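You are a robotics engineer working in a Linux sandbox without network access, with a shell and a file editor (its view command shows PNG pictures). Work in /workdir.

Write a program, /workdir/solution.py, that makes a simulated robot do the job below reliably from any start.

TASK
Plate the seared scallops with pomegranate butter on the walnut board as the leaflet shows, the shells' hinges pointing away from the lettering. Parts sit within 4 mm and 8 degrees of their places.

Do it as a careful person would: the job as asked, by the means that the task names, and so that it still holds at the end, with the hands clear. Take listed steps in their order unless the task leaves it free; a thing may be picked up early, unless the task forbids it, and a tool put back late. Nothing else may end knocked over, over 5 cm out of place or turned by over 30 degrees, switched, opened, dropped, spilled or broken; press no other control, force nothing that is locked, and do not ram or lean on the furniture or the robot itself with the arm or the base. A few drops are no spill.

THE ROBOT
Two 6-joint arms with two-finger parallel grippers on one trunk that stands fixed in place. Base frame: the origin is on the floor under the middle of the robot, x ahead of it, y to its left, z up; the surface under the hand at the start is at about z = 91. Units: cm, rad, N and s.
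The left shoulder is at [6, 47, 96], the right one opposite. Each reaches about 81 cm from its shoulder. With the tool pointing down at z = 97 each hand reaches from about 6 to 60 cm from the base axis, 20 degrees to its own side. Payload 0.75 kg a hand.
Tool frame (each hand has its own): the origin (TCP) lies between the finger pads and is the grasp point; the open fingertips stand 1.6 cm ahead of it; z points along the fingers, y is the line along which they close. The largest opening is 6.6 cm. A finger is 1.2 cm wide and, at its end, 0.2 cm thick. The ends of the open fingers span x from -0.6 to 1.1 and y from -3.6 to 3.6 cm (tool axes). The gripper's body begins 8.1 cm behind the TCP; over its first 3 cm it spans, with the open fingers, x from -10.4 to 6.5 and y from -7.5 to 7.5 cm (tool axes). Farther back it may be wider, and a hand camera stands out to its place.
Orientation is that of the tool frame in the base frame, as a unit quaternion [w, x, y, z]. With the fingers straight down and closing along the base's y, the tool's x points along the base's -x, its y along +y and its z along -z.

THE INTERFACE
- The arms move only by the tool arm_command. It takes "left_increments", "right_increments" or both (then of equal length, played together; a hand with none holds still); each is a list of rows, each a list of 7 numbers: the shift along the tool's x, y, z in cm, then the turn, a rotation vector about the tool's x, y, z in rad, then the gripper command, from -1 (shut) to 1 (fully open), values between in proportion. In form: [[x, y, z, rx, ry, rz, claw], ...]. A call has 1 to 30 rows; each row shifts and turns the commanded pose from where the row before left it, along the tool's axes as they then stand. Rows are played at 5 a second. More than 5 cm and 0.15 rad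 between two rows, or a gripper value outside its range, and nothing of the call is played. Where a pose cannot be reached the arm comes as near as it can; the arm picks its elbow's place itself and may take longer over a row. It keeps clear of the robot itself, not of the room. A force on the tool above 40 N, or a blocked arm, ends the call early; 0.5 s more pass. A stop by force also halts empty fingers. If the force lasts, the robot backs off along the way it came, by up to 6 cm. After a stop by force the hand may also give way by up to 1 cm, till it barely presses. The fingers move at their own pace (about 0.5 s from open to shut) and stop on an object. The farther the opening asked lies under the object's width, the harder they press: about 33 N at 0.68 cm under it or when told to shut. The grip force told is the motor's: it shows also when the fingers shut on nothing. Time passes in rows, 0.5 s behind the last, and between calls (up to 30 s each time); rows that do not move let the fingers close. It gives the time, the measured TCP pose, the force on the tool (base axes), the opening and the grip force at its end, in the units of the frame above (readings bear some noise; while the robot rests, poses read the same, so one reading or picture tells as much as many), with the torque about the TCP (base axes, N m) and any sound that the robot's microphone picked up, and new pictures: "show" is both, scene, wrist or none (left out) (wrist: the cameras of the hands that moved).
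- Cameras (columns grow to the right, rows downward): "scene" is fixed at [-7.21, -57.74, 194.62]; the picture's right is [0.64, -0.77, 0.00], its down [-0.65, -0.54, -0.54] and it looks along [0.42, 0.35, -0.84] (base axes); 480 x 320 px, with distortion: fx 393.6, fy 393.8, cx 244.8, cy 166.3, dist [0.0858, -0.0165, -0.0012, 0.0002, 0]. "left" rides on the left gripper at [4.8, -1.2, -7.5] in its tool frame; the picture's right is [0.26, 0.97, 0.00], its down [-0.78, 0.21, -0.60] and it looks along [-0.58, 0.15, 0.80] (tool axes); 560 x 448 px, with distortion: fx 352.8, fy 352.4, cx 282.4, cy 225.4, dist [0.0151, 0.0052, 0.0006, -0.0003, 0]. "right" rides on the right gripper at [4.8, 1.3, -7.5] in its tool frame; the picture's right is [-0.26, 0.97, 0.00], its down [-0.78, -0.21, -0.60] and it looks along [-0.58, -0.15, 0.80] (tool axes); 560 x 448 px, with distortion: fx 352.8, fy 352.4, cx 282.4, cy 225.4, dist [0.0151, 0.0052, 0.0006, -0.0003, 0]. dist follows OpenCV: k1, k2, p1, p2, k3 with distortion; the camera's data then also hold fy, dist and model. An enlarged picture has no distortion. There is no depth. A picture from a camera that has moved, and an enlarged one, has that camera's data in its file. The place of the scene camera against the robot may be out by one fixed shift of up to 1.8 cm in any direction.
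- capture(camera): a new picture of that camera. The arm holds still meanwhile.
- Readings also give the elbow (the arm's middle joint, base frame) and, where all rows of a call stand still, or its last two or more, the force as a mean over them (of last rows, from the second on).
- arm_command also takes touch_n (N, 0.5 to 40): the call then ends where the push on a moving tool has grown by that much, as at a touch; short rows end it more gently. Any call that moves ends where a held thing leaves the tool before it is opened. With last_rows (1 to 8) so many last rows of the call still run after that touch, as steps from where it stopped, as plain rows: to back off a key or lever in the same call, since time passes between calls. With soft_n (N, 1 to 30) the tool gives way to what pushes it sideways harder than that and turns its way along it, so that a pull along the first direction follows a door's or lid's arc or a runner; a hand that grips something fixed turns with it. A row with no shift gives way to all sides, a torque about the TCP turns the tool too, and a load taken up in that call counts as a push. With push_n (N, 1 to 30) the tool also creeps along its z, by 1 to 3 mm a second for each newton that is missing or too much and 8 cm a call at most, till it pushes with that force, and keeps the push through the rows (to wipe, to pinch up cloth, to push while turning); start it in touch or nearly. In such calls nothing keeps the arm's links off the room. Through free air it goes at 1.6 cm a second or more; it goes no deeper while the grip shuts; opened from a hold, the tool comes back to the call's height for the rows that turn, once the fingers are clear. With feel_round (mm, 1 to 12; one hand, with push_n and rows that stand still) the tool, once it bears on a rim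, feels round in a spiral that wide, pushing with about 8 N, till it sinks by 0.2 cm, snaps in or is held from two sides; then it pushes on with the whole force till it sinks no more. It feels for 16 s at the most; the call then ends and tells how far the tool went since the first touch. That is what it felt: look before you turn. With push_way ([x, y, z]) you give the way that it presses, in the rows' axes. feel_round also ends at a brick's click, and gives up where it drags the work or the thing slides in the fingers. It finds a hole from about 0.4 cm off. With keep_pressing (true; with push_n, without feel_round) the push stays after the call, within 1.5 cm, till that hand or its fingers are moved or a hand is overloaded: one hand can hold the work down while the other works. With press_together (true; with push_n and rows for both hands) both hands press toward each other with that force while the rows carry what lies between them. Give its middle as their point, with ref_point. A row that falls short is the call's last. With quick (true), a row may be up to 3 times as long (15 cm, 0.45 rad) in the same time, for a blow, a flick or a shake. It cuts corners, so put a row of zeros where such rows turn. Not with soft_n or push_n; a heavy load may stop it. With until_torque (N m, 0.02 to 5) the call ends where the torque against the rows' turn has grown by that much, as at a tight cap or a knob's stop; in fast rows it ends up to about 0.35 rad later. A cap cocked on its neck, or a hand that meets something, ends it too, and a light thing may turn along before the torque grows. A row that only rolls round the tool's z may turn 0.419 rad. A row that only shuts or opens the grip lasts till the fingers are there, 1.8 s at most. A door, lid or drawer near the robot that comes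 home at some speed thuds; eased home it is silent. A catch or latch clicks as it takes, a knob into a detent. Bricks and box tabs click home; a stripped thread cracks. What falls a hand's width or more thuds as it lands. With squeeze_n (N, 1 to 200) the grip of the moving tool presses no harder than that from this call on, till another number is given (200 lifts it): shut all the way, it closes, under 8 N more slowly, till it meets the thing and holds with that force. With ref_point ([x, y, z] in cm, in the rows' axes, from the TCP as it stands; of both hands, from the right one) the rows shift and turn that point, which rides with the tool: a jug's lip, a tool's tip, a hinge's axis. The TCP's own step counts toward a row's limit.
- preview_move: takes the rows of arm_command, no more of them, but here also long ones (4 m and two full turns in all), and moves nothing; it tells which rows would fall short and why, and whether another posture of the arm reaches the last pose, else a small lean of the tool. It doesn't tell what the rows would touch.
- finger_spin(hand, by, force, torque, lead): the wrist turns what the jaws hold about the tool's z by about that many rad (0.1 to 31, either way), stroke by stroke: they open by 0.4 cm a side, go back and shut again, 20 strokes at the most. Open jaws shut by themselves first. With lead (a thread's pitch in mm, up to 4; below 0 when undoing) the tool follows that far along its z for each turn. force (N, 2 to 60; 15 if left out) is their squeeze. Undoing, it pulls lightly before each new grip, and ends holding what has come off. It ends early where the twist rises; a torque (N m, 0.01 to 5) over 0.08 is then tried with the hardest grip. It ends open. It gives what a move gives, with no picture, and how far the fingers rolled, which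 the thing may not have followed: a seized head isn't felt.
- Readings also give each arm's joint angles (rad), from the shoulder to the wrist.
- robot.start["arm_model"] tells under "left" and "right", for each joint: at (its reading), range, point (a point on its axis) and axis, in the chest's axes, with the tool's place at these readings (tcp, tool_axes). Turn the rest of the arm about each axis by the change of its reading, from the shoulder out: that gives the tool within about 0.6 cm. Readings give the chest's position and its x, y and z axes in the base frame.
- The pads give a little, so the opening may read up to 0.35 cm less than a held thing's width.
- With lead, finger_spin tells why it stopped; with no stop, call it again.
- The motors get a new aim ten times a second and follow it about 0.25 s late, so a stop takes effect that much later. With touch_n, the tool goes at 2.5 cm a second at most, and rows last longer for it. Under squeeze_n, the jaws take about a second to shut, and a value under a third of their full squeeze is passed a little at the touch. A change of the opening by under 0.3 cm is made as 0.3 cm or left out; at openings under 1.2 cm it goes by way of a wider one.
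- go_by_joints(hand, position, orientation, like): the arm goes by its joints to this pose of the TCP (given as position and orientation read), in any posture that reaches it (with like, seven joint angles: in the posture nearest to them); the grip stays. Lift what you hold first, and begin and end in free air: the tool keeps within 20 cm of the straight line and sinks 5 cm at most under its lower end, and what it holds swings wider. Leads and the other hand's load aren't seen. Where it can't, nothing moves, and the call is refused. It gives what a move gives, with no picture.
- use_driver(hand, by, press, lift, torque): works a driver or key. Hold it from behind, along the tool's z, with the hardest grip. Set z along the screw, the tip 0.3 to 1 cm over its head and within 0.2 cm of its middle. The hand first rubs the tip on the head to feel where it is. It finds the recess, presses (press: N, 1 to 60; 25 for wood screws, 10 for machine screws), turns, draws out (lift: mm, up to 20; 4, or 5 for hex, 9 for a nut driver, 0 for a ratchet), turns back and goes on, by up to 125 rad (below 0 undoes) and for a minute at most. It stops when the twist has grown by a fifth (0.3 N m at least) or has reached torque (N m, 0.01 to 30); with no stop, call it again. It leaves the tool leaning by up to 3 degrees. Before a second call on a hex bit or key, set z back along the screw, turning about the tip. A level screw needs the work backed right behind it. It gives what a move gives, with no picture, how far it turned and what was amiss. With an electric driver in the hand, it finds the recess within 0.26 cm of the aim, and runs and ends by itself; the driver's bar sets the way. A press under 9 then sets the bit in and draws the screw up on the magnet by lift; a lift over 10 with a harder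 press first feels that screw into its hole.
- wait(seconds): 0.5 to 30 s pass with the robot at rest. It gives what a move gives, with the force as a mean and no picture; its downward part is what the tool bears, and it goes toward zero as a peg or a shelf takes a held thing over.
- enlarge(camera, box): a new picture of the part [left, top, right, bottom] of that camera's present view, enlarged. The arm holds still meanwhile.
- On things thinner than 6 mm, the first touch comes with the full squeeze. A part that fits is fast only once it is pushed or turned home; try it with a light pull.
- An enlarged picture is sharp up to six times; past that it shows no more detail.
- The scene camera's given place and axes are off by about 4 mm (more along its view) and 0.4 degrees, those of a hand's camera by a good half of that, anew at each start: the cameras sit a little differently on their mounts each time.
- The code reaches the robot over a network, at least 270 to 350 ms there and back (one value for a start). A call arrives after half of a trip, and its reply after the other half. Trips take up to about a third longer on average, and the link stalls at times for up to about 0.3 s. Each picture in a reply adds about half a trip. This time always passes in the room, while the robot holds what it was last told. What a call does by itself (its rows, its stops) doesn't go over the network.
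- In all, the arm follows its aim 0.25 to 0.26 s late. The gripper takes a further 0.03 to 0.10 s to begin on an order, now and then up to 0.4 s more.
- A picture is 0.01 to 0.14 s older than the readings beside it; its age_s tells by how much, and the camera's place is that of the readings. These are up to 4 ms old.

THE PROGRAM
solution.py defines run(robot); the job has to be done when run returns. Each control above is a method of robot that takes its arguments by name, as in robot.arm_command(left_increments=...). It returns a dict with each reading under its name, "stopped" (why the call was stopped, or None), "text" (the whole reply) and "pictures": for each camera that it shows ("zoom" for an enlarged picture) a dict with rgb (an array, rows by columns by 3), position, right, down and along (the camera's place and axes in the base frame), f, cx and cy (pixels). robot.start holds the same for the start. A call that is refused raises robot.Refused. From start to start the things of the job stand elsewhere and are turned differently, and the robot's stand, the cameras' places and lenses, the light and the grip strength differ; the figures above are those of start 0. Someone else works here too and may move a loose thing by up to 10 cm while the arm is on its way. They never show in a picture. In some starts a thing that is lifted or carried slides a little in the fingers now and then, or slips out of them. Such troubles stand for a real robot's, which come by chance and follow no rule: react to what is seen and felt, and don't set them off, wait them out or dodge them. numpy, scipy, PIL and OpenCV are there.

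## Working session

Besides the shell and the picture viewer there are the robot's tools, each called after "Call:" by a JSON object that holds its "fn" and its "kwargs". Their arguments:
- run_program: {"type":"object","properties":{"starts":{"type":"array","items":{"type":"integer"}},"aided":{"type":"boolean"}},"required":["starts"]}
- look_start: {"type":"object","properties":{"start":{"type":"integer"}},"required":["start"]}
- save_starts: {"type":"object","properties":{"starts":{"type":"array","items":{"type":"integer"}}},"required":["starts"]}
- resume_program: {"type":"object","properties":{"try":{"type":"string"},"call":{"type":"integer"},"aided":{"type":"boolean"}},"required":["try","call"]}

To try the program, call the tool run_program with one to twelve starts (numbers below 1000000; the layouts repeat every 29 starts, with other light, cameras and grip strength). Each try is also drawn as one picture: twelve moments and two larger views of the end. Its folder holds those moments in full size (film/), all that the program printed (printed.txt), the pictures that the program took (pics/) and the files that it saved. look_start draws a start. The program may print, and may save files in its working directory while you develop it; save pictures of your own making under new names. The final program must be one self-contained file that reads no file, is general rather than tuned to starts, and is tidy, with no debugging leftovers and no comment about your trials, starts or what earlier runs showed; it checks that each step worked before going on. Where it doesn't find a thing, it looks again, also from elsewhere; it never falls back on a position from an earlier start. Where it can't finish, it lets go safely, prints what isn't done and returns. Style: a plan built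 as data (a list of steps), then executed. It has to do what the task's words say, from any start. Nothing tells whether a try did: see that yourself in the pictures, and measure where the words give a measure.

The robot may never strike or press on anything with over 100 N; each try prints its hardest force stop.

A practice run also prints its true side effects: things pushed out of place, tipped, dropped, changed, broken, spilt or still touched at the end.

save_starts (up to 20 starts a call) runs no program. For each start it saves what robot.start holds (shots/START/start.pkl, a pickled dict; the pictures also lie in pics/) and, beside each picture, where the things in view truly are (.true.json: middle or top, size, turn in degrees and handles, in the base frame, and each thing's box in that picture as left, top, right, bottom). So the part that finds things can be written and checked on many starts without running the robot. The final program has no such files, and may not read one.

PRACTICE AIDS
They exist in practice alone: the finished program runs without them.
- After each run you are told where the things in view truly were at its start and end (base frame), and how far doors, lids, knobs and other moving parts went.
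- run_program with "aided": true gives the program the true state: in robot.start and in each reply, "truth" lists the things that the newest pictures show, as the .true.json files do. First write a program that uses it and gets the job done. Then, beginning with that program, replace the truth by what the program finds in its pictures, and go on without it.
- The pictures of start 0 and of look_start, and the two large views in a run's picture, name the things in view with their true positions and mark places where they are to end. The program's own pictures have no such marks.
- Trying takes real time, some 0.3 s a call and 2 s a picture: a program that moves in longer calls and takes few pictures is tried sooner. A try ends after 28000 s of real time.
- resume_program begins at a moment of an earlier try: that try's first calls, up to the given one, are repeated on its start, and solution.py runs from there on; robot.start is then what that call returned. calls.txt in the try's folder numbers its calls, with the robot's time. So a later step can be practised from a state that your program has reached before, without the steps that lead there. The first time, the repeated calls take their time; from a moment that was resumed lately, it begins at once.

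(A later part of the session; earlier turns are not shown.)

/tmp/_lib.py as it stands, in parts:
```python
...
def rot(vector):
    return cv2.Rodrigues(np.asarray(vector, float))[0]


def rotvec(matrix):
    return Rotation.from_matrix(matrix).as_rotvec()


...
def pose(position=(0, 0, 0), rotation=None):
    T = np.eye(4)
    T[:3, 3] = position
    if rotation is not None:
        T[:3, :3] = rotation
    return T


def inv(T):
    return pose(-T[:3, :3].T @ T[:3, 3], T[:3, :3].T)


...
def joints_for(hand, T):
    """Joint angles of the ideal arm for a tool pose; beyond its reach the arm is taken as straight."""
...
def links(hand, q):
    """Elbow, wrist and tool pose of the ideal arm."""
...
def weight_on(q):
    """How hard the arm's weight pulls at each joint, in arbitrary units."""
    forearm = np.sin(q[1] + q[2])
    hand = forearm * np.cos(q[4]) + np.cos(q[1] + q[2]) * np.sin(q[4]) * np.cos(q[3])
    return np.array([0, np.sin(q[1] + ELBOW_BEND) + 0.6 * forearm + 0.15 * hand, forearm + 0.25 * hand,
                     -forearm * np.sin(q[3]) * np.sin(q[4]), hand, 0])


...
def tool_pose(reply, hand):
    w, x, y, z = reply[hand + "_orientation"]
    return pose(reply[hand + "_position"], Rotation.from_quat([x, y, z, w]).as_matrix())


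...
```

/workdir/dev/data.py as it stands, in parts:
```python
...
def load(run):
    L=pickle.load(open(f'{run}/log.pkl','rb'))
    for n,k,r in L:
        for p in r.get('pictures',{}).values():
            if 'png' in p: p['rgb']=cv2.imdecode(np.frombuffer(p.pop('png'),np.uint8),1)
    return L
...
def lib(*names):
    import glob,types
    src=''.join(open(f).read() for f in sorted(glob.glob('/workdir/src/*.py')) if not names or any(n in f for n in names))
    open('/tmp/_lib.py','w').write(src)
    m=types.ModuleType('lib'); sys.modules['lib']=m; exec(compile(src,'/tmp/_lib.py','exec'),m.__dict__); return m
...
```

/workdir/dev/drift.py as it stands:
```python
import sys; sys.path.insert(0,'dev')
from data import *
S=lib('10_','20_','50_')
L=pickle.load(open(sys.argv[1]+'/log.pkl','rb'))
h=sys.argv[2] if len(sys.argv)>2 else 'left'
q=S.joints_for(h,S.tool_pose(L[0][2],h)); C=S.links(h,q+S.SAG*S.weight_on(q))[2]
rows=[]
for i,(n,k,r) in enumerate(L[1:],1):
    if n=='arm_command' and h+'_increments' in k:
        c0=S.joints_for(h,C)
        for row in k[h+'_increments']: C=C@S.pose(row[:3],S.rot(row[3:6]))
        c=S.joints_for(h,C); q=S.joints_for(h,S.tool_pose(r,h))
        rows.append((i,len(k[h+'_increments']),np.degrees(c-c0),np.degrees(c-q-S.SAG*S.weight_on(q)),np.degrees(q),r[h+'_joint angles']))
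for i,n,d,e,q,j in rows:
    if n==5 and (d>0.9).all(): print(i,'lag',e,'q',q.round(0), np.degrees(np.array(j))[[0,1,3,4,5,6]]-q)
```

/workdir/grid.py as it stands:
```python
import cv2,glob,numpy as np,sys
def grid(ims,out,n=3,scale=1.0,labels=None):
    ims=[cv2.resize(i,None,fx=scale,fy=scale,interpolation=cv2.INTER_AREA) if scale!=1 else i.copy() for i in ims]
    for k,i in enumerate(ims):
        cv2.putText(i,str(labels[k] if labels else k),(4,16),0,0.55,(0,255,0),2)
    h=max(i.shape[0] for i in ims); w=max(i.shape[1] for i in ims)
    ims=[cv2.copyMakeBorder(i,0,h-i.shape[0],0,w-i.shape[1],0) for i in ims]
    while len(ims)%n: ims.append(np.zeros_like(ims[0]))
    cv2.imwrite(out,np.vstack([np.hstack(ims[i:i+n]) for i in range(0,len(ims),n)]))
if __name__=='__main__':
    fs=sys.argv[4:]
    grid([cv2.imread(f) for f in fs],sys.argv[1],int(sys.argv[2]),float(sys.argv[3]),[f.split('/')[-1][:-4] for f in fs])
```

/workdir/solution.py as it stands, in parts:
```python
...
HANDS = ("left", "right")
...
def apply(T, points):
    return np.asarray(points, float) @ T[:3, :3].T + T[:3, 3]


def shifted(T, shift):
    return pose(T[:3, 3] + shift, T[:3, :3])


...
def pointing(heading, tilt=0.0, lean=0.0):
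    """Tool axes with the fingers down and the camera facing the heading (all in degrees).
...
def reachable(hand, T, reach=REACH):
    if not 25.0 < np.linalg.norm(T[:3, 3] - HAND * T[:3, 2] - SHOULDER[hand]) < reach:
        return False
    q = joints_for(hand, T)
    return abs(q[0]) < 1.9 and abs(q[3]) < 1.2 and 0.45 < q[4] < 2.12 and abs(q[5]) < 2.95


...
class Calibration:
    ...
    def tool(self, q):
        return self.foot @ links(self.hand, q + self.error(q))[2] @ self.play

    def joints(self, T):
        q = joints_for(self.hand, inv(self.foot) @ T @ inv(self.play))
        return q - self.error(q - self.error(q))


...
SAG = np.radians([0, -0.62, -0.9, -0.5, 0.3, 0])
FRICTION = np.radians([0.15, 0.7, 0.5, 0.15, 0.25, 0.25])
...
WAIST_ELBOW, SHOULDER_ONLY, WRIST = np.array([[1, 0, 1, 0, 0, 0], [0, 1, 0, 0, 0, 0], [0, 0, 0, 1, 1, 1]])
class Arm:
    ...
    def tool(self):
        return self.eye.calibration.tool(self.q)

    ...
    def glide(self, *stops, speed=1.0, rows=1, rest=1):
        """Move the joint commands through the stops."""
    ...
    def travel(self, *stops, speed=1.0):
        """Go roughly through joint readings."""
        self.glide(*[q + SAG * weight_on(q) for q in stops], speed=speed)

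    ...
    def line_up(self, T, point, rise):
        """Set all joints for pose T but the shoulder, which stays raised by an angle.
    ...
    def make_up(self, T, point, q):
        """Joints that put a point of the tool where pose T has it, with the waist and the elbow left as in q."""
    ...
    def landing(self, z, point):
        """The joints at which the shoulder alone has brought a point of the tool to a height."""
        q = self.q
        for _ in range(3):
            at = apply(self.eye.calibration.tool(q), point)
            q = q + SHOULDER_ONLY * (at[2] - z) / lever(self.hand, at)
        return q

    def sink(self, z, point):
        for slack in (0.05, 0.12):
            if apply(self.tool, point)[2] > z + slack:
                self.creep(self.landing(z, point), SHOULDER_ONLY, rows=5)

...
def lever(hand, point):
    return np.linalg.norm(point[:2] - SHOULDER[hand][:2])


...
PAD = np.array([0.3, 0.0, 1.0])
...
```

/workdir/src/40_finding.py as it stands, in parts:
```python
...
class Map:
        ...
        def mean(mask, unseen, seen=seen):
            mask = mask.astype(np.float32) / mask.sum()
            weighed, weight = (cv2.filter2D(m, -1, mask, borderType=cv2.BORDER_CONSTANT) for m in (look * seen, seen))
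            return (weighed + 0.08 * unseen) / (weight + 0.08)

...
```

View /workdir/view/a.png

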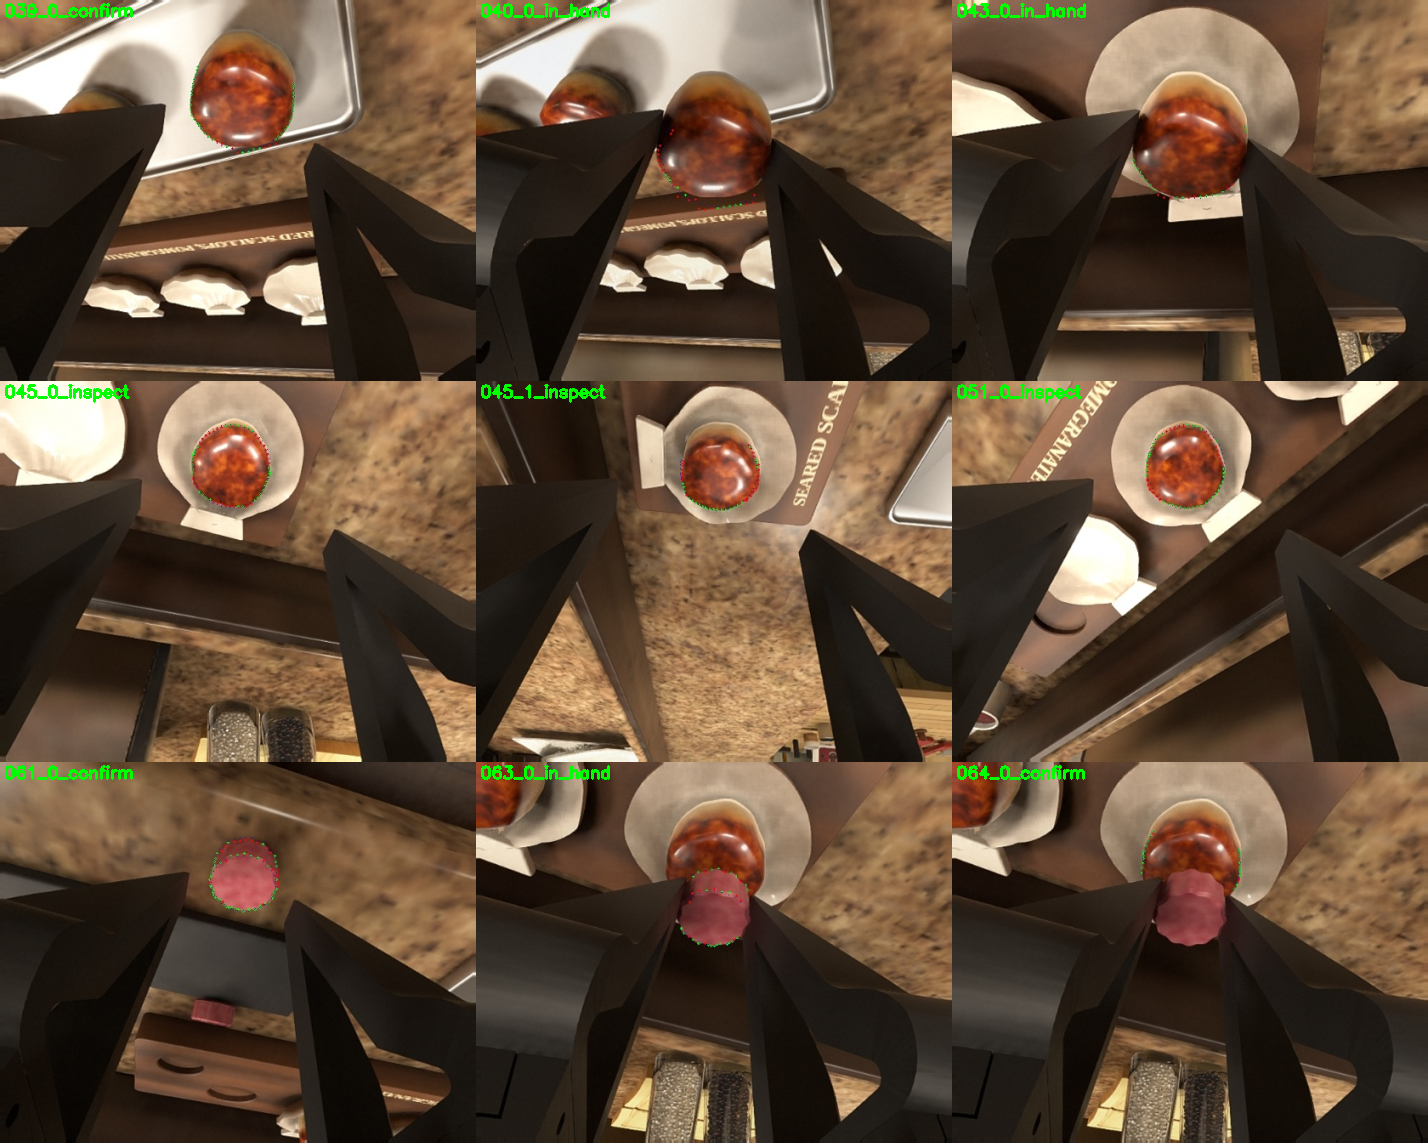

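```bash
cd /workdir && cat dev/cal.py; cat > dev/sig.py <<'E'
import sys; sys.path.insert(0,'dev')
from data import *
L=load('runs/015_start8')
ims=[]
for i in (227,232,251,276,284,309,258):
    while not L[i][2].get('pictures'): i+=1
    rgb=L[i][2]['pictures']['left']['rgb'][20:300,150:430].astype(np.float32)
    r,g,b=np.moveaxis(cv2.GaussianBlur(rgb,(0,0),0.8),-1,0)
    sat=(r-b)/(r+12); k=cv2.getStructuringElement(cv2.MORPH_ELLIPSE,(11,11))
    s2=cv2.morphologyEx(sat,cv2.MORPH_CLOSE,k)
    red=cv2.morphologyEx((r-g)/(r+12),cv2.MORPH_CLOSE,k)
    ims.append(np.concatenate([rgb[...,::-1]]+[np.repeat(np.clip(x*255,0,255)[...,None],3,2) for x in (s2,red*1.4)],0).astype(np.uint8))
cv2.imwrite('view/a.png',np.concatenate(ims,1))
E
python3 dev/sig.py
```

```text
import sys,time; sys.path.insert(0,'/workdir/dev')
from data import *
S=lib('10_','20_','30_')
def setup(run,n=22):
    L=load(run); eyes={h:S.Eye(h,L[0][2]) for h in S.HANDS}
    V=[S.View(eyes[h],r) for _,k,r in L[1:] for h in S.HANDS if h in r['pictures']]
    for h in S.HANDS: S.seat_camera(eyes[h],[v for v in V[:n] if v.hand==h])
    for v in V: v.settle()
    return L,eyes,V
if __name__=='__main__':
  for run in sys.argv[1:]:
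    t=time.time(); L,eyes,V=setup(run); C=S.Calibrator(eyes)
    for v in V[:22]: C.add(v,4.0)
    t1=time.time(); sh=C.solve([30,15,8,4,2,1,.5,.5,.5]); print(run,len(C.matches),'share',round(sh,2),'med',np.median(abs(C.res)).round(3),'t',round(t1-t),round(time.time()-t1))
    for v in V: v.settle()
    T1=[v.tool.copy() for v in V]; 
    for v in V[22:]: C.add(v,1.0)
    sh=C.solve([4,2,1,.5,.5,.5]); print('  ',len(C.matches),'share',round(sh,2),'med',np.median(abs(C.res)).round(3))
    for h in S.HANDS:
        d=np.array([np.r_[(v.tool[:3,3]-T[:3,3])*10,np.degrees(S.rotvec(v.tool[:3,:3]@T[:3,:3].T))] for v,T in zip(V[22:],T1[22:]) if v.hand==h])
        val=eyes[h].calibration.values
        print('  ',h,'seat',eyes[h].seat[:3,3]-eyes[h].mount[:3,3],'low diff mean',d.mean(0),'sd',d.std(0)); print('      off',np.degrees(val[:6]),'sag',np.degrees(val[6:10]),'foot',val[10:13],np.degrees(val[13:15]),'play',val[15:18],np.degrees(val[18:]))
    for v in V: v.features=None
    pickle.dump({h:(e.mount,e.seat,e.calibration.values) for h,e in eyes.items()},open(run+'/cal.pkl','wb'))
```

View /workdir/view/a.png

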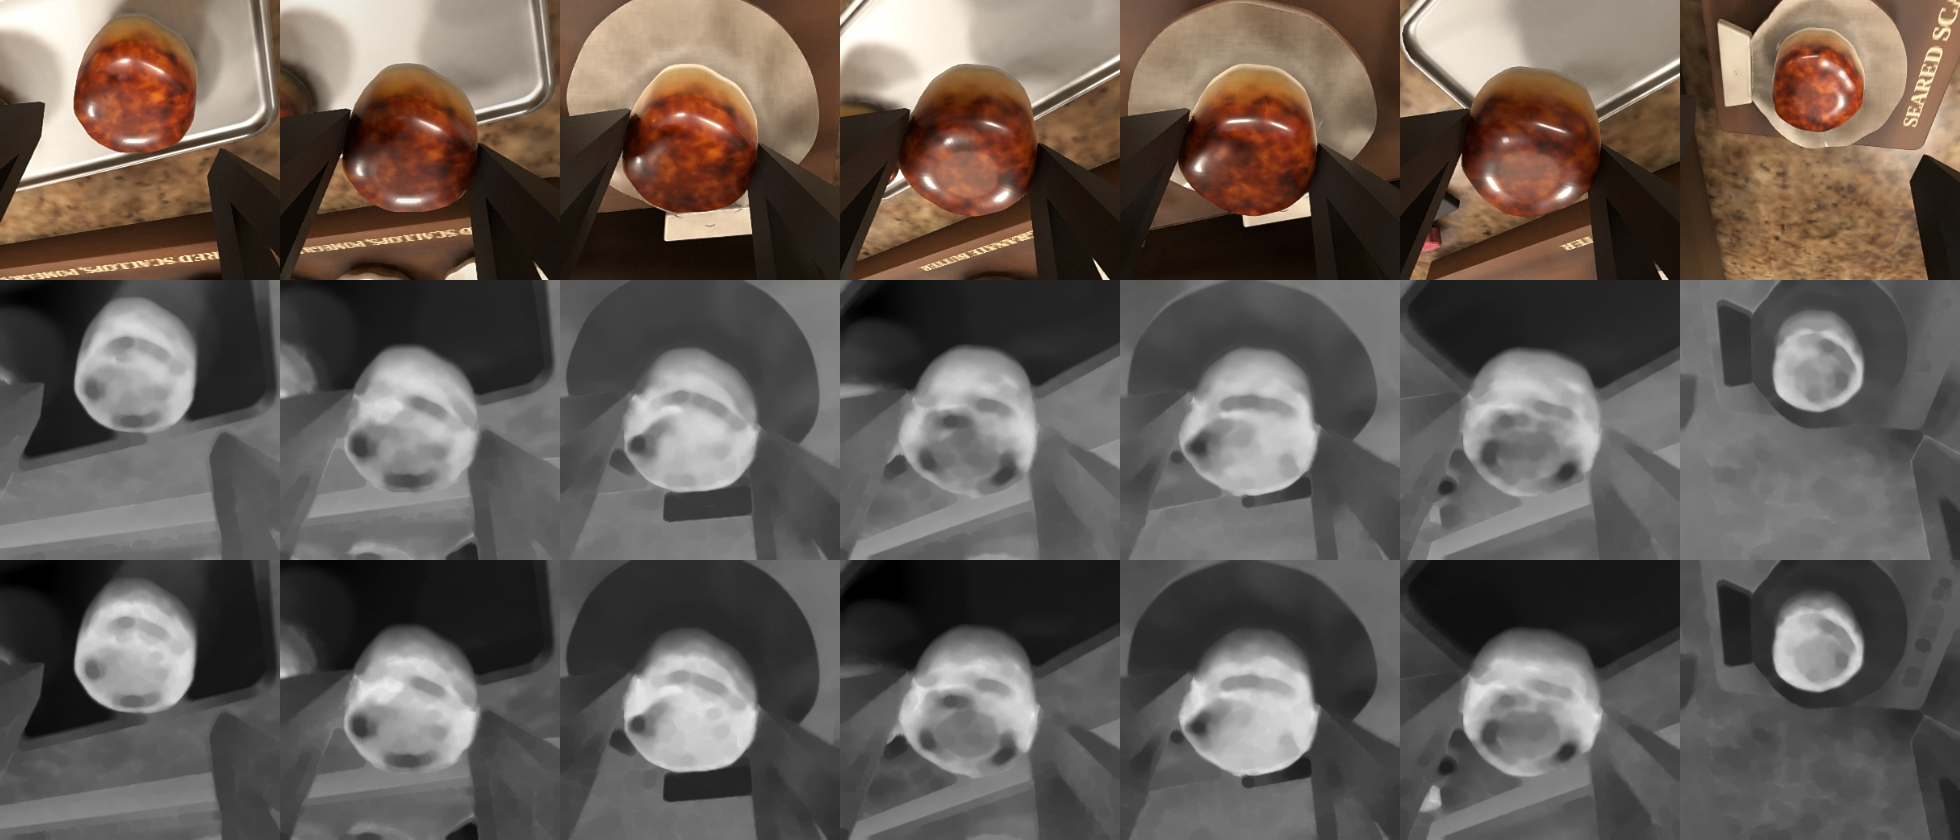

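```bash
cd /workdir && cat >> dev/drift.py <<'E'
print('----')
B=[];Cr=[];Sk=[]
for j,(i,n,d,e,q,_) in enumerate(rows):
    if n==5 and (d>0.9).all() and j+4<len(rows):
        B.append((e-rows[j-1][3])/2)
        # creep steps: commanded against achieved
        for k in (1,2):
            _,_,d2,_,q2,_=rows[j+k]; Cr.append(np.where(d2>0.05,(q2-rows[j+k-1][4])-d2,np.nan))
        Sk.append(rows[j+4][4]-rows[j+2][4]-np.r_[0,rows[j+4][2][1],0,0,0,0])
B=np.array(B);print('band',B.mean(0),B.std(0),B.min(0),B.max(0)); Cr=np.array(Cr); print('creep err',np.nanmean(Cr,0),np.nanstd(Cr,0))
Sk=np.array(Sk); print('during sink',Sk.mean(0),Sk.std(0),Sk.min(0),Sk.max(0))
E
python3 dev/drift.py runs/015_start8 | sed -n '/----/,$p'
```

```text
----
band [0.12 0.72 0.21 0.1  0.19 0.12] [0.09 0.22 0.19 0.15 0.13 0.17] [-0.21  0.22 -0.35 -0.16 -0.16 -0.43] [0.34 1.14 0.67 0.63 0.57 0.46]
creep err [-0.     nan  0.07 -0.12  0.06 -0.17] [0.11  nan 0.27 0.2  0.31 0.25]
during sink [-0.03 -0.27 -0.06  0.09 -0.29 -0.2 ] [0.12 0.13 0.14 0.17 0.21 0.27] [-0.56 -0.52 -0.43 -0.26 -0.86 -0.79] [0.17 0.01 0.38 0.47 0.27 0.75]/workdir/dev/drift.py:25: RuntimeWarning: Mean of empty slice
  B=np.array(B);print('band',B.mean(0),B.std(0),B.min(0),B.max(0)); Cr=np.array(Cr); print('creep err',np.nanmean(Cr,0),np.nanstd(Cr,0))
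numpy/lib/_nanfunctions_impl.py:2015: RuntimeWarning: Degrees of freedom <= 0 for slice.
  var = nanvar(a, axis=axis, dtype=dtype, out=out, ddof=ddof,
```

```bash
cd /workdir && sed -n '55,58p' runs/015_start8/calls.txt | cut -c1-400; cat > dev/drift2.py <<'E'
import sys; sys.path.insert(0,'dev')
from data import *
S=lib('10_','20_','50_')
L=pickle.load(open(sys.argv[1]+'/log.pkl','rb')); h='left'
def sim(step):
    q=S.joints_for(h,S.tool_pose(L[0][2],h)); C=S.links(h,q+S.SAG*S.weight_on(q))[2]; out=[]; prev=None
    for i,(n,k,r) in enumerate(L[1:],1):
        if n=='arm_command' and h+'_increments' in k:
            c0=S.joints_for(h,C)
            for row in k[h+'_increments']: C=step(C,np.array(row))
            c=S.joints_for(h,C); q=S.joints_for(h,S.tool_pose(r,h)); e=np.degrees(c-q-S.SAG*S.weight_on(q))
            if len(k[h+'_increments'])==5 and (np.degrees(c-c0)>0.7).all():
                T=S.links(h,c-np.radians((e+prev)/2))[2]; D=S.inv(T)@C
                out.append(np.r_[i,(C[:3,3]-T[:3,3])*10,np.degrees(S.rotvec(C[:3,:3]@T[:3,:3].T))])
            prev=e
    return np.array(out)
H={'plain':lambda C,r:C@S.pose(r[:3],S.rot(r[3:6])),
 'r23':lambda C,r:C@S.pose(r[:3].round(2),S.rot(r[3:6].round(3))),
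 'r34':lambda C,r:C@S.pose(r[:3].round(3),S.rot(r[3:6].round(4))),
 'r13':lambda C,r:C@S.pose(r[:3].round(1),S.rot(r[3:6].round(3))),
 'turnfirst':lambda C,r:C@S.pose(rotation=S.rot(r[3:6]))@S.pose(r[:3])}
for n,f in H.items():
    o=sim(f); print(n,len(o),o[:,1:].std(0), 'step',np.diff(o[:,1:],axis=0).std(0))
print(sim(H['plain']).round(1))
E
python3 dev/drift2.py runs/015_start8
```

```text
55 162.9 s arm_command
56 164.8 s arm_command
57 165.8 s arm_command
58 167.9 s arm_command
plain 51 [1.27 1.51 2.57 0.26 0.15 0.13] step [1.16 0.93 2.33 0.17 0.14 0.12]
r23 42 [6.24 2.89 3.44 0.52 0.81 1.61] step [2.64 1.38 3.04 0.27 0.2  0.32]
r34 51 [1.43 1.37 2.62 0.29 0.17 0.17] step [1.36 0.95 2.29 0.17 0.14 0.13]
r13 23 [11.95  4.76 12.94  0.51  0.93  1.6 ] step [8.41 4.32 8.11 0.29 0.23 0.39]
turnfirst 1 [0. 0. 0. 0. 0. 0.] step [nan nan nan nan nan nan]
[[ 54.    0.1  -2.   -0.7  -0.4  -0.1  -0.1]
 [ 64.    0.3  -1.8  -0.6  -0.4  -0.2  -0.1]
 [ 78.    0.6  -1.3   2.2  -0.4  -0.4  -0.2]
 [ 96.    0.   -3.8  -0.3  -0.5  -0.4  -0.3]
 [106.   -0.2  -2.8  -1.3  -0.3  -0.3  -0.1]
 [121.    0.6  -3.    2.2  -0.4  -0.7  -0.1]
 [139.    0.3  -3.5  -3.4  -0.4  -0.4  -0.2]
 [149.    0.   -2.2  -3.9  -0.3  -0.3  -0.1]
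 [159.    1.   -3.4  -4.2  -0.3  -0.3  -0.4]
 [173.   -1.5  -4.5   2.1  -0.5  -0.6  -0.2]
 [191.   -1.6  -3.   -4.5  -0.4  -0.4  -0.1]
 [201.   -1.9  -4.2  -4.6  -0.5  -0.6   0. ]
 [211.   -2.   -3.9  -4.5  -0.3  -0.5  -0.1]
 [221.   -2.1  -4.   -2.6  -0.3  -0.5   0.1]
 [235.   -2.3  -4.8  -0.9  -0.3  -0.5   0.2]
 [245.   -3.   -4.1   0.1  -0.3  -0.6   0. ]
 [265.   -1.2  -4.7  -2.   -0.3  -0.5   0. ]
 [279.   -2.2  -5.6   0.3  -0.7  -0.6  -0. ]
 [297.   -0.7  -4.7  -1.8  -0.5  -0.8   0.3]
 [312.   -2.5  -4.5   2.8  -0.7  -0.9   0.1]
 [331.   -1.1  -4.5   1.3  -0.4  -0.6   0.1]
 [341.   -0.5  -3.5   0.3  -0.5  -0.6   0.1]
 [351.   -1.7  -3.2   0.3  -0.8  -0.6   0.3]
 [366.   -3.7  -3.1  -2.3  -0.5  -0.5   0.2]
 [376.   -3.7  -3.8  -1.2  -0.6  -0.5   0. ]
 [386.   -3.8  -3.3  -2.1  -0.5  -0.6   0.1]
 [396.   -3.7  -2.9  -2.8  -0.5  -0.5   0.1]
 [407.    0.2  -4.7  -0.3  -0.5  -0.8   0.2]
 [417.   -0.5  -3.1  -0.9  -0.6  -0.6  -0. ]
 [444.   -0.2  -2.7  -1.6  -0.8  -0.5  -0.1]
 [459.   -3.2  -1.3  -5.7  -0.5  -0.3  -0.1]
 [469.   -2.3  -2.5  -5.3  -0.7  -0.3  -0. ]
 [479.   -2.6  -2.8  -6.9  -0.7  -0.3  -0. ]
 [489.   -2.9  -3.6  -5.1  -1.   -0.5  -0. ]
 [500.    0.1  -2.9  -2.2  -0.7  -0.5  -0.1]
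 [527.   -0.4  -2.9  -2.   -1.   -0.5   0.2]
 [537.   -1.   -1.7  -1.6  -1.   -0.4   0.1]
 [547.   -0.5  -1.6  -2.   -0.8  -0.5  -0.2]
 [557.   -0.8  -2.4  -3.7  -0.8  -0.5  -0. ]
 [571.   -1.1  -2.2  -7.   -0.9  -0.5  -0.1]
 [581.   -1.   -0.9  -6.7  -0.9  -0.4  -0.1]
 [591.   -2.2  -1.5  -6.6  -1.1  -0.7  -0.1]
 [601.   -1.9  -1.6  -6.7  -1.   -0.8  -0. ]
 [612.   -0.8  -0.4  -4.7  -0.7  -0.6   0. ]
 [622.   -0.5  -0.5  -4.5  -0.9  -0.5   0. ]
 [632.   -0.2  -0.4  -2.   -1.2  -0.5   0. ]
 [642.   -0.3   0.2  -3.7  -0.9  -0.6  -0. ]
 [668.   -0.6   0.2  -4.7  -1.   -0.4  -0.1]
 [678.   -0.5  -0.5  -3.6  -1.   -0.5  -0.1]
 [688.   -2.2   0.9  -5.   -0.9  -0.5  -0.1]
 [698.   -2.8  -0.8  -5.3  -1.1  -0.4   0.1]]
numpy/_core/_methods.py:222: RuntimeWarning: Degrees of freedom <= 0 for slice
  ret = _var(a, axis=axis, dtype=dtype, out=out, ddof=ddof,
numpy/_core/_methods.py:180: RuntimeWarning: invalid value encountered in divide
  arrmean = um.true_divide(arrmean, div, out=arrmean,
numpy/_core/_methods.py:211: RuntimeWarning: invalid value encountered in divide
  ret = um.true_divide(
```

```bash
cd /workdir && cat > dev/e7.py <<'E'

class Arm2(Arm):
    def miss(self, T, point):
        w = apply(T, point)
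        return apply(self.eye.calibration.tool(self.landing(w[2], point)), point) - w

    def close_in(self, T, point, height, within, coarse=False):
        """Bring a point of the tool to a height over its place in T, such that the shoulder alone would land it there."""
        z = apply(T, point)[2]
        for step in range(6):
            goal = self.eye.calibration.joints(T)
            high = apply(self.tool, point)[2] - z - height
            stray = np.abs((goal - self.q) * WAIST_ELBOW).max() > np.radians(0.6) and coarse
            if high < 0.1 and not stray and np.linalg.norm(self.miss(T, point)) < within:
                break
            if not stray:
                goal = self.make_up(T, point, goal + WAIST_ELBOW * (self.q - goal))
            change = goal - SHOULDER_ONLY * height / lever(self.hand, T[:3, 3]) - self.q
            change[1] = max(change[1], 0) if high > 0.1 else 0
            self.glide(self.command + change, rows=4)

def run(robot):
    np.set_printoptions(precision=1, suppress=True, linewidth=200)
    rng = np.random.default_rng(1); arms = {h: Arm2(robot, h) for h in HANDS}
    arms['right'].travel(joints_for('right', pose((16, -38, 116), pointing(30, 0))))
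    a = arms['left']; res = {0: [], 1: []}
    for i in range(16):
        while True:
            T = pose((rng.uniform(28, 44), rng.uniform(5, 50), 103), pointing(rng.uniform(-50, 50), rng.choice([0, 12, 22])))
            if reachable('left', T, 57): break
        goal = joints_for('left', T); L = lever('left', T[:3, 3]); pt = np.array([3.5, 0, 3.0]) if i % 2 else PAD
        for variant in (0, 1):
            a.travel(goal - SHOULDER_ONLY * 0.2 + rng.normal(0, 0.08, 6) * [1, 0, 1, 1, 1, 1], goal - SHOULDER_ONLY * 3.5 / L); n0 = DEV.n
            if variant == 0:
                a.line_up(T, pt, 3.5 / L); a.close_in(T, pt, 1.2, 0.2)
            else:
                a.close_in(T, pt, 2.2, 1, True); a.close_in(T, pt, 1.2, 0.2, True)
            T2 = shifted(T, np.r_[rng.normal(0, 0.1, 2), 0]); n1 = DEV.n
            a.close_in(T2, pt, 0.7, 0.06); m = a.miss(T2, pt); n2 = DEV.n
            a.sink(apply(T2, pt)[2], pt); e = (apply(a.tool, pt) - apply(T2, pt)) * 10
            r = np.degrees(np.linalg.norm(rotvec(a.tool[:3, :3] @ T[:3, :3].T)))
            res[variant].append(np.r_[e, r, n1 - n0, n2 - n1, DEV.n - n2, m[:2] * 10])
            a.command = a.q + SAG * weight_on(a.q) + SHOULDER_ONLY * FRICTION
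    for v, r in res.items():
        r = np.array(r); np.set_printoptions(precision=2); print(v, 'mean', r.mean(0), '\n  sd', r.std(0), '\n  max', abs(r).max(0))
E
cat src/10_* src/20_* src/50_* > /tmp/x.py; echo "PAD = np.array([0.3, 0.0, 1.0])" >> /tmp/x.py; cat /tmp/x.py dev/e7.py dev/logger.py > solution.py; python3 -m py_compile solution.py
```

```text
(no output)
```

Call:
{"fn": "run_program", "kwargs": {"starts": [8,1,12], "aided": true}}

```text
start 8: the program ran to its end; ended at 640 s after 302 calls; force stops 0; side effects: none; picture: runs/016_start8/film.png
truly, at the start (base frame, cm): walnut serving board middle [43.3, 14.3, 92.0], turned -90.0 degrees; shell dish middle [43.7, 40.2, 92.2], turned -60.0 degrees; seared king scallop middle [28.5, 29.0, 92.7], turned -90.0 degrees; pomegranate butter pat middle [34.1, -0.3, 92.1], turned -15.0 degrees; shell dish middle [30.2, 42.9, 92.2], turned -71.0 degrees; seared king scallop middle [28.6, 21.8, 92.7], turned -20.0 degrees; pomegranate butter pat middle [37.4, -15.2, 91.6], turned -171.0 degrees; shell dish middle [42.4, 59.4, 92.2], turned -54.0 degrees; seared king scallop middle [28.6, 14.6, 92.7], turned 50.0 degrees; pomegranate butter pat middle [24.8, -1.0, 91.6], turned 134.0 degrees; pomegranate jelly cup middle [46.6, -13.5, 92.8], turned 44.0 degrees; lemon half middle [29.3, -17.4, 92.5], turned -65.0 degrees; butter slate middle [30.5, -4.3, 91.3], turned -90.0 degrees; steel resting tray middle [28.6, 21.8, 91.4], turned -90.0 degrees; measuring jug middle [62.5, -21.0, 98.2], turned 20.0 degrees; leaflet middle [38.2, -44.3, 104.3], turned -93.0 degrees
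truly, at the end (base frame, cm): walnut serving board middle [43.3, 14.3, 92.0], turned -90.0 degrees; shell dish middle [43.7, 40.2, 92.2], turned -60.0 degrees; seared king scallop middle [28.5, 29.0, 92.7], turned -90.0 degrees; pomegranate butter pat middle [34.1, -0.3, 92.1], turned -15.0 degrees; shell dish middle [30.2, 42.9, 92.2], turned -71.0 degrees; seared king scallop middle [28.6, 21.8, 92.7], turned -20.0 degrees; pomegranate butter pat middle [37.4, -15.2, 91.6], turned -171.0 degrees; shell dish middle [42.4, 59.4, 92.2], turned -54.0 degrees; seared king scallop middle [28.6, 14.6, 92.7], turned 50.0 degrees; pomegranate butter pat middle [24.8, -1.0, 91.6], turned 134.0 degrees; pomegranate jelly cup middle [46.6, -13.5, 92.8], turned 44.0 degrees; lemon half middle [29.3, -17.4, 92.5], turned -65.0 degrees; steel resting tray middle [28.6, 21.8, 91.4], turned -90.0 degrees; leaflet middle [38.2, -44.3, 104.3], turned -93.0 degrees; butter slate middle [30.5, -4.3, 91.3], turned -90.0 degrees; steel roll-top box middle [70.6, 8.5, 100.2], turned 90.0 degrees
truly, parts that move: pepper mill head turns from 0 (shut) to 360 (open) degrees: -0 at the start, -0 to -0 on the way, -0 at the end; salt mill head turns from 0 (shut) to 360 (open) degrees: 0 at the start, 0 to 0 on the way, 0 at the end
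0 mean [-0.17 -0.03 -0.2   0.59  6.62  2.94  1.44 -0.04  0.07] 
  sd [0.97 0.84 1.16 0.26 0.48 1.64 0.5  0.66 0.63] 
  max [1.83 1.82 2.91 1.1  7.   6.   2.   1.84 1.86]
1 mean [-0.3   0.05 -0.28  0.61  2.31  2.06  1.25 -0.15  0.01] 
  sd [0.55 0.58 0.7  0.26 0.46 0.97 0.43 0.25 0.27] 
  max [1.04 1.12 1.59 1.09 3.   4.   2.   0.55 0.47]
real s 162 calls 302

start 1: the program ran to its end; ended at 587 s after 288 calls; force stops 0; side effects: none; picture: runs/016_start1/film.png
truly, at the start (base frame, cm): walnut serving board middle [42.4, 11.0, 92.0], turned -91.0 degrees; shell dish middle [44.5, 38.6, 92.2], turned -157.0 degrees; seared king scallop middle [30.5, 26.2, 92.7], turned -90.0 degrees; pomegranate butter pat middle [29.4, -18.4, 91.6], turned 137.0 degrees; shell dish middle [31.9, 40.3, 92.2], turned -128.0 degrees; seared king scallop middle [30.5, 19.0, 92.7], turned -20.0 degrees; pomegranate butter pat middle [26.9, -12.6, 92.1], turned 30.0 degrees; shell dish middle [29.5, 52.0, 92.2], turned 92.0 degrees; seared king scallop middle [30.5, 11.8, 92.7], turned 50.0 degrees; pomegranate butter pat middle [25.3, 4.8, 91.6], turned -57.0 degrees; pomegranate jelly cup middle [48.1, -17.3, 92.8], turned -93.0 degrees; lemon half middle [40.8, -13.6, 92.5], turned -180.0 degrees; steel resting tray middle [30.5, 19.0, 91.4], turned -90.0 degrees; butter slate middle [30.5, -4.3, 91.3], turned -90.0 degrees; measuring jug middle [62.5, -21.0, 98.2], turned 20.0 degrees; leaflet middle [40.4, -45.0, 104.3], turned -90.0 degrees
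truly, at the end (base frame, cm): walnut serving board middle [42.4, 11.0, 92.0], turned -91.0 degrees; shell dish middle [44.5, 38.6, 92.2], turned -157.0 degrees; seared king scallop middle [30.5, 26.2, 92.7], turned -90.0 degrees; pomegranate butter pat middle [29.4, -18.4, 91.6], turned 137.0 degrees; shell dish middle [31.9, 40.3, 92.2], turned -128.0 degrees; seared king scallop middle [30.5, 19.0, 92.7], turned -20.0 degrees; pomegranate butter pat middle [26.9, -12.6, 92.1], turned 30.0 degrees; shell dish middle [29.5, 52.0, 92.2], turned 92.0 degrees; seared king scallop middle [30.5, 11.8, 92.7], turned 50.0 degrees; pomegranate butter pat middle [25.3, 4.8, 91.6], turned -57.0 degrees; pomegranate jelly cup middle [48.1, -17.3, 92.8], turned -93.0 degrees; lemon half middle [40.8, -13.6, 92.5], turned -180.0 degrees; steel resting tray middle [30.5, 19.0, 91.4], turned -90.0 degrees; leaflet middle [40.4, -45.0, 104.3], turned -90.0 degrees; butter slate middle [30.5, -4.3, 91.3], turned -90.0 degrees; steel roll-top box middle [70.6, 8.5, 100.2], turned 90.0 degrees
truly, parts that move: pepper mill head turns from 0 (shut) to 360 (open) degrees: -0 at the start, -0 to -0 on the way, -0 at the end; salt mill head turns from 0 (shut) to 360 (open) degrees: 0 at the start, 0 to 0 on the way, 0 at the end
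0 mean [0.06 0.03 0.18 0.56 6.38 2.19 1.25 0.09 0.04] 
  sd [0.66 0.6  0.69 0.21 0.48 1.38 0.43 0.31 0.27] 
  max [1.64 1.27 1.09 0.87 7.   6.   2.   0.56 0.55]
1 mean [ 0.09 -0.07  0.19  0.63  2.    2.56  1.38  0.02 -0.08] 
  sd [0.69 0.83 0.99 0.21 0.   1.54 0.48 0.36 0.29] 
  max [1.26 2.15 2.02 1.05 2.   6.   2.   0.75 0.51]
real s 150 calls 288

start 12: the program ran to its end; ended at 674 s after 330 calls; force stops 0; side effects: none; picture: runs/016_start12/film.png
truly, at the start (base frame, cm): walnut serving board middle [54.2, 11.5, 92.0], turned -94.0 degrees; shell dish middle [55.2, 39.0, 92.2], turned -89.0 degrees; seared king scallop middle [39.8, 26.6, 92.7], turned -92.0 degrees; pomegranate butter pat middle [42.3, -6.2, 92.3], turned 54.0 degrees; shell dish middle [40.6, 37.2, 92.2], turned -105.0 degrees; seared king scallop middle [39.5, 19.4, 92.7], turned -22.0 degrees; pomegranate butter pat middle [35.9, 4.9, 91.6], turned 131.0 degrees; shell dish middle [51.5, 54.5, 92.2], turned -73.0 degrees; seared king scallop middle [39.2, 12.2, 92.7], turned 48.0 degrees; pomegranate butter pat middle [50.2, -18.7, 91.6], turned 65.0 degrees; pomegranate jelly cup middle [38.2, -18.4, 92.8], turned 20.0 degrees; lemon half middle [56.5, -13.0, 92.5], turned -12.0 degrees; steel resting tray middle [39.5, 19.4, 91.4], turned -92.0 degrees; butter slate middle [39.8, -4.6, 91.3], turned -88.0 degrees; leaflet middle [49.7, -45.4, 104.3], turned -93.0 degrees
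truly, at the end (base frame, cm): walnut serving board middle [54.2, 11.5, 92.0], turned -94.0 degrees; shell dish middle [55.2, 39.0, 92.2], turned -89.0 degrees; seared king scallop middle [39.8, 26.6, 92.7], turned -92.0 degrees; pomegranate butter pat middle [42.3, -6.2, 92.3], turned 54.0 degrees; shell dish middle [40.6, 37.2, 92.2], turned -105.0 degrees; seared king scallop middle [39.5, 19.4, 92.7], turned -22.0 degrees; pomegranate butter pat middle [35.9, 4.9, 91.6], turned 131.0 degrees; shell dish middle [51.5, 54.5, 92.2], turned -73.0 degrees; seared king scallop middle [39.2, 12.2, 92.7], turned 48.0 degrees; pomegranate butter pat middle [50.2, -18.7, 91.6], turned 65.0 degrees; pomegranate jelly cup middle [38.2, -18.4, 92.8], turned 20.0 degrees; lemon half middle [56.5, -13.0, 92.5], turned -12.0 degrees; steel resting tray middle [39.5, 19.4, 91.4], turned -92.0 degrees; butter slate middle [39.8, -4.6, 91.3], turned -88.0 degrees; leaflet middle [49.7, -45.4, 104.3], turned -93.0 degrees
truly, parts that move: salt mill head turns from 0 (shut) to 360 (open) degrees: 0 at the start, 0 to 0 on the way, 0 at the end
0 mean [ 0.16 -0.24 -0.03  0.57  6.69  3.62  1.44 -0.05 -0.02] 
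  sd [0.88 0.58 0.77 0.23 0.46 1.9  0.5  0.54 0.26] 
  max [2.02 1.21 1.19 1.07 7.   6.   2.   1.52 0.59]
1 mean [ 0.17 -0.39 -0.49  0.58  2.62  2.62  1.38  0.05 -0.05] 
  sd [0.66 0.65 0.77 0.22 0.78 1.8  0.48 0.39 0.31] 
  max [1.25 1.58 1.85 1.   4.   6.   2.   1.14 0.62]
real s 171 calls 330
```

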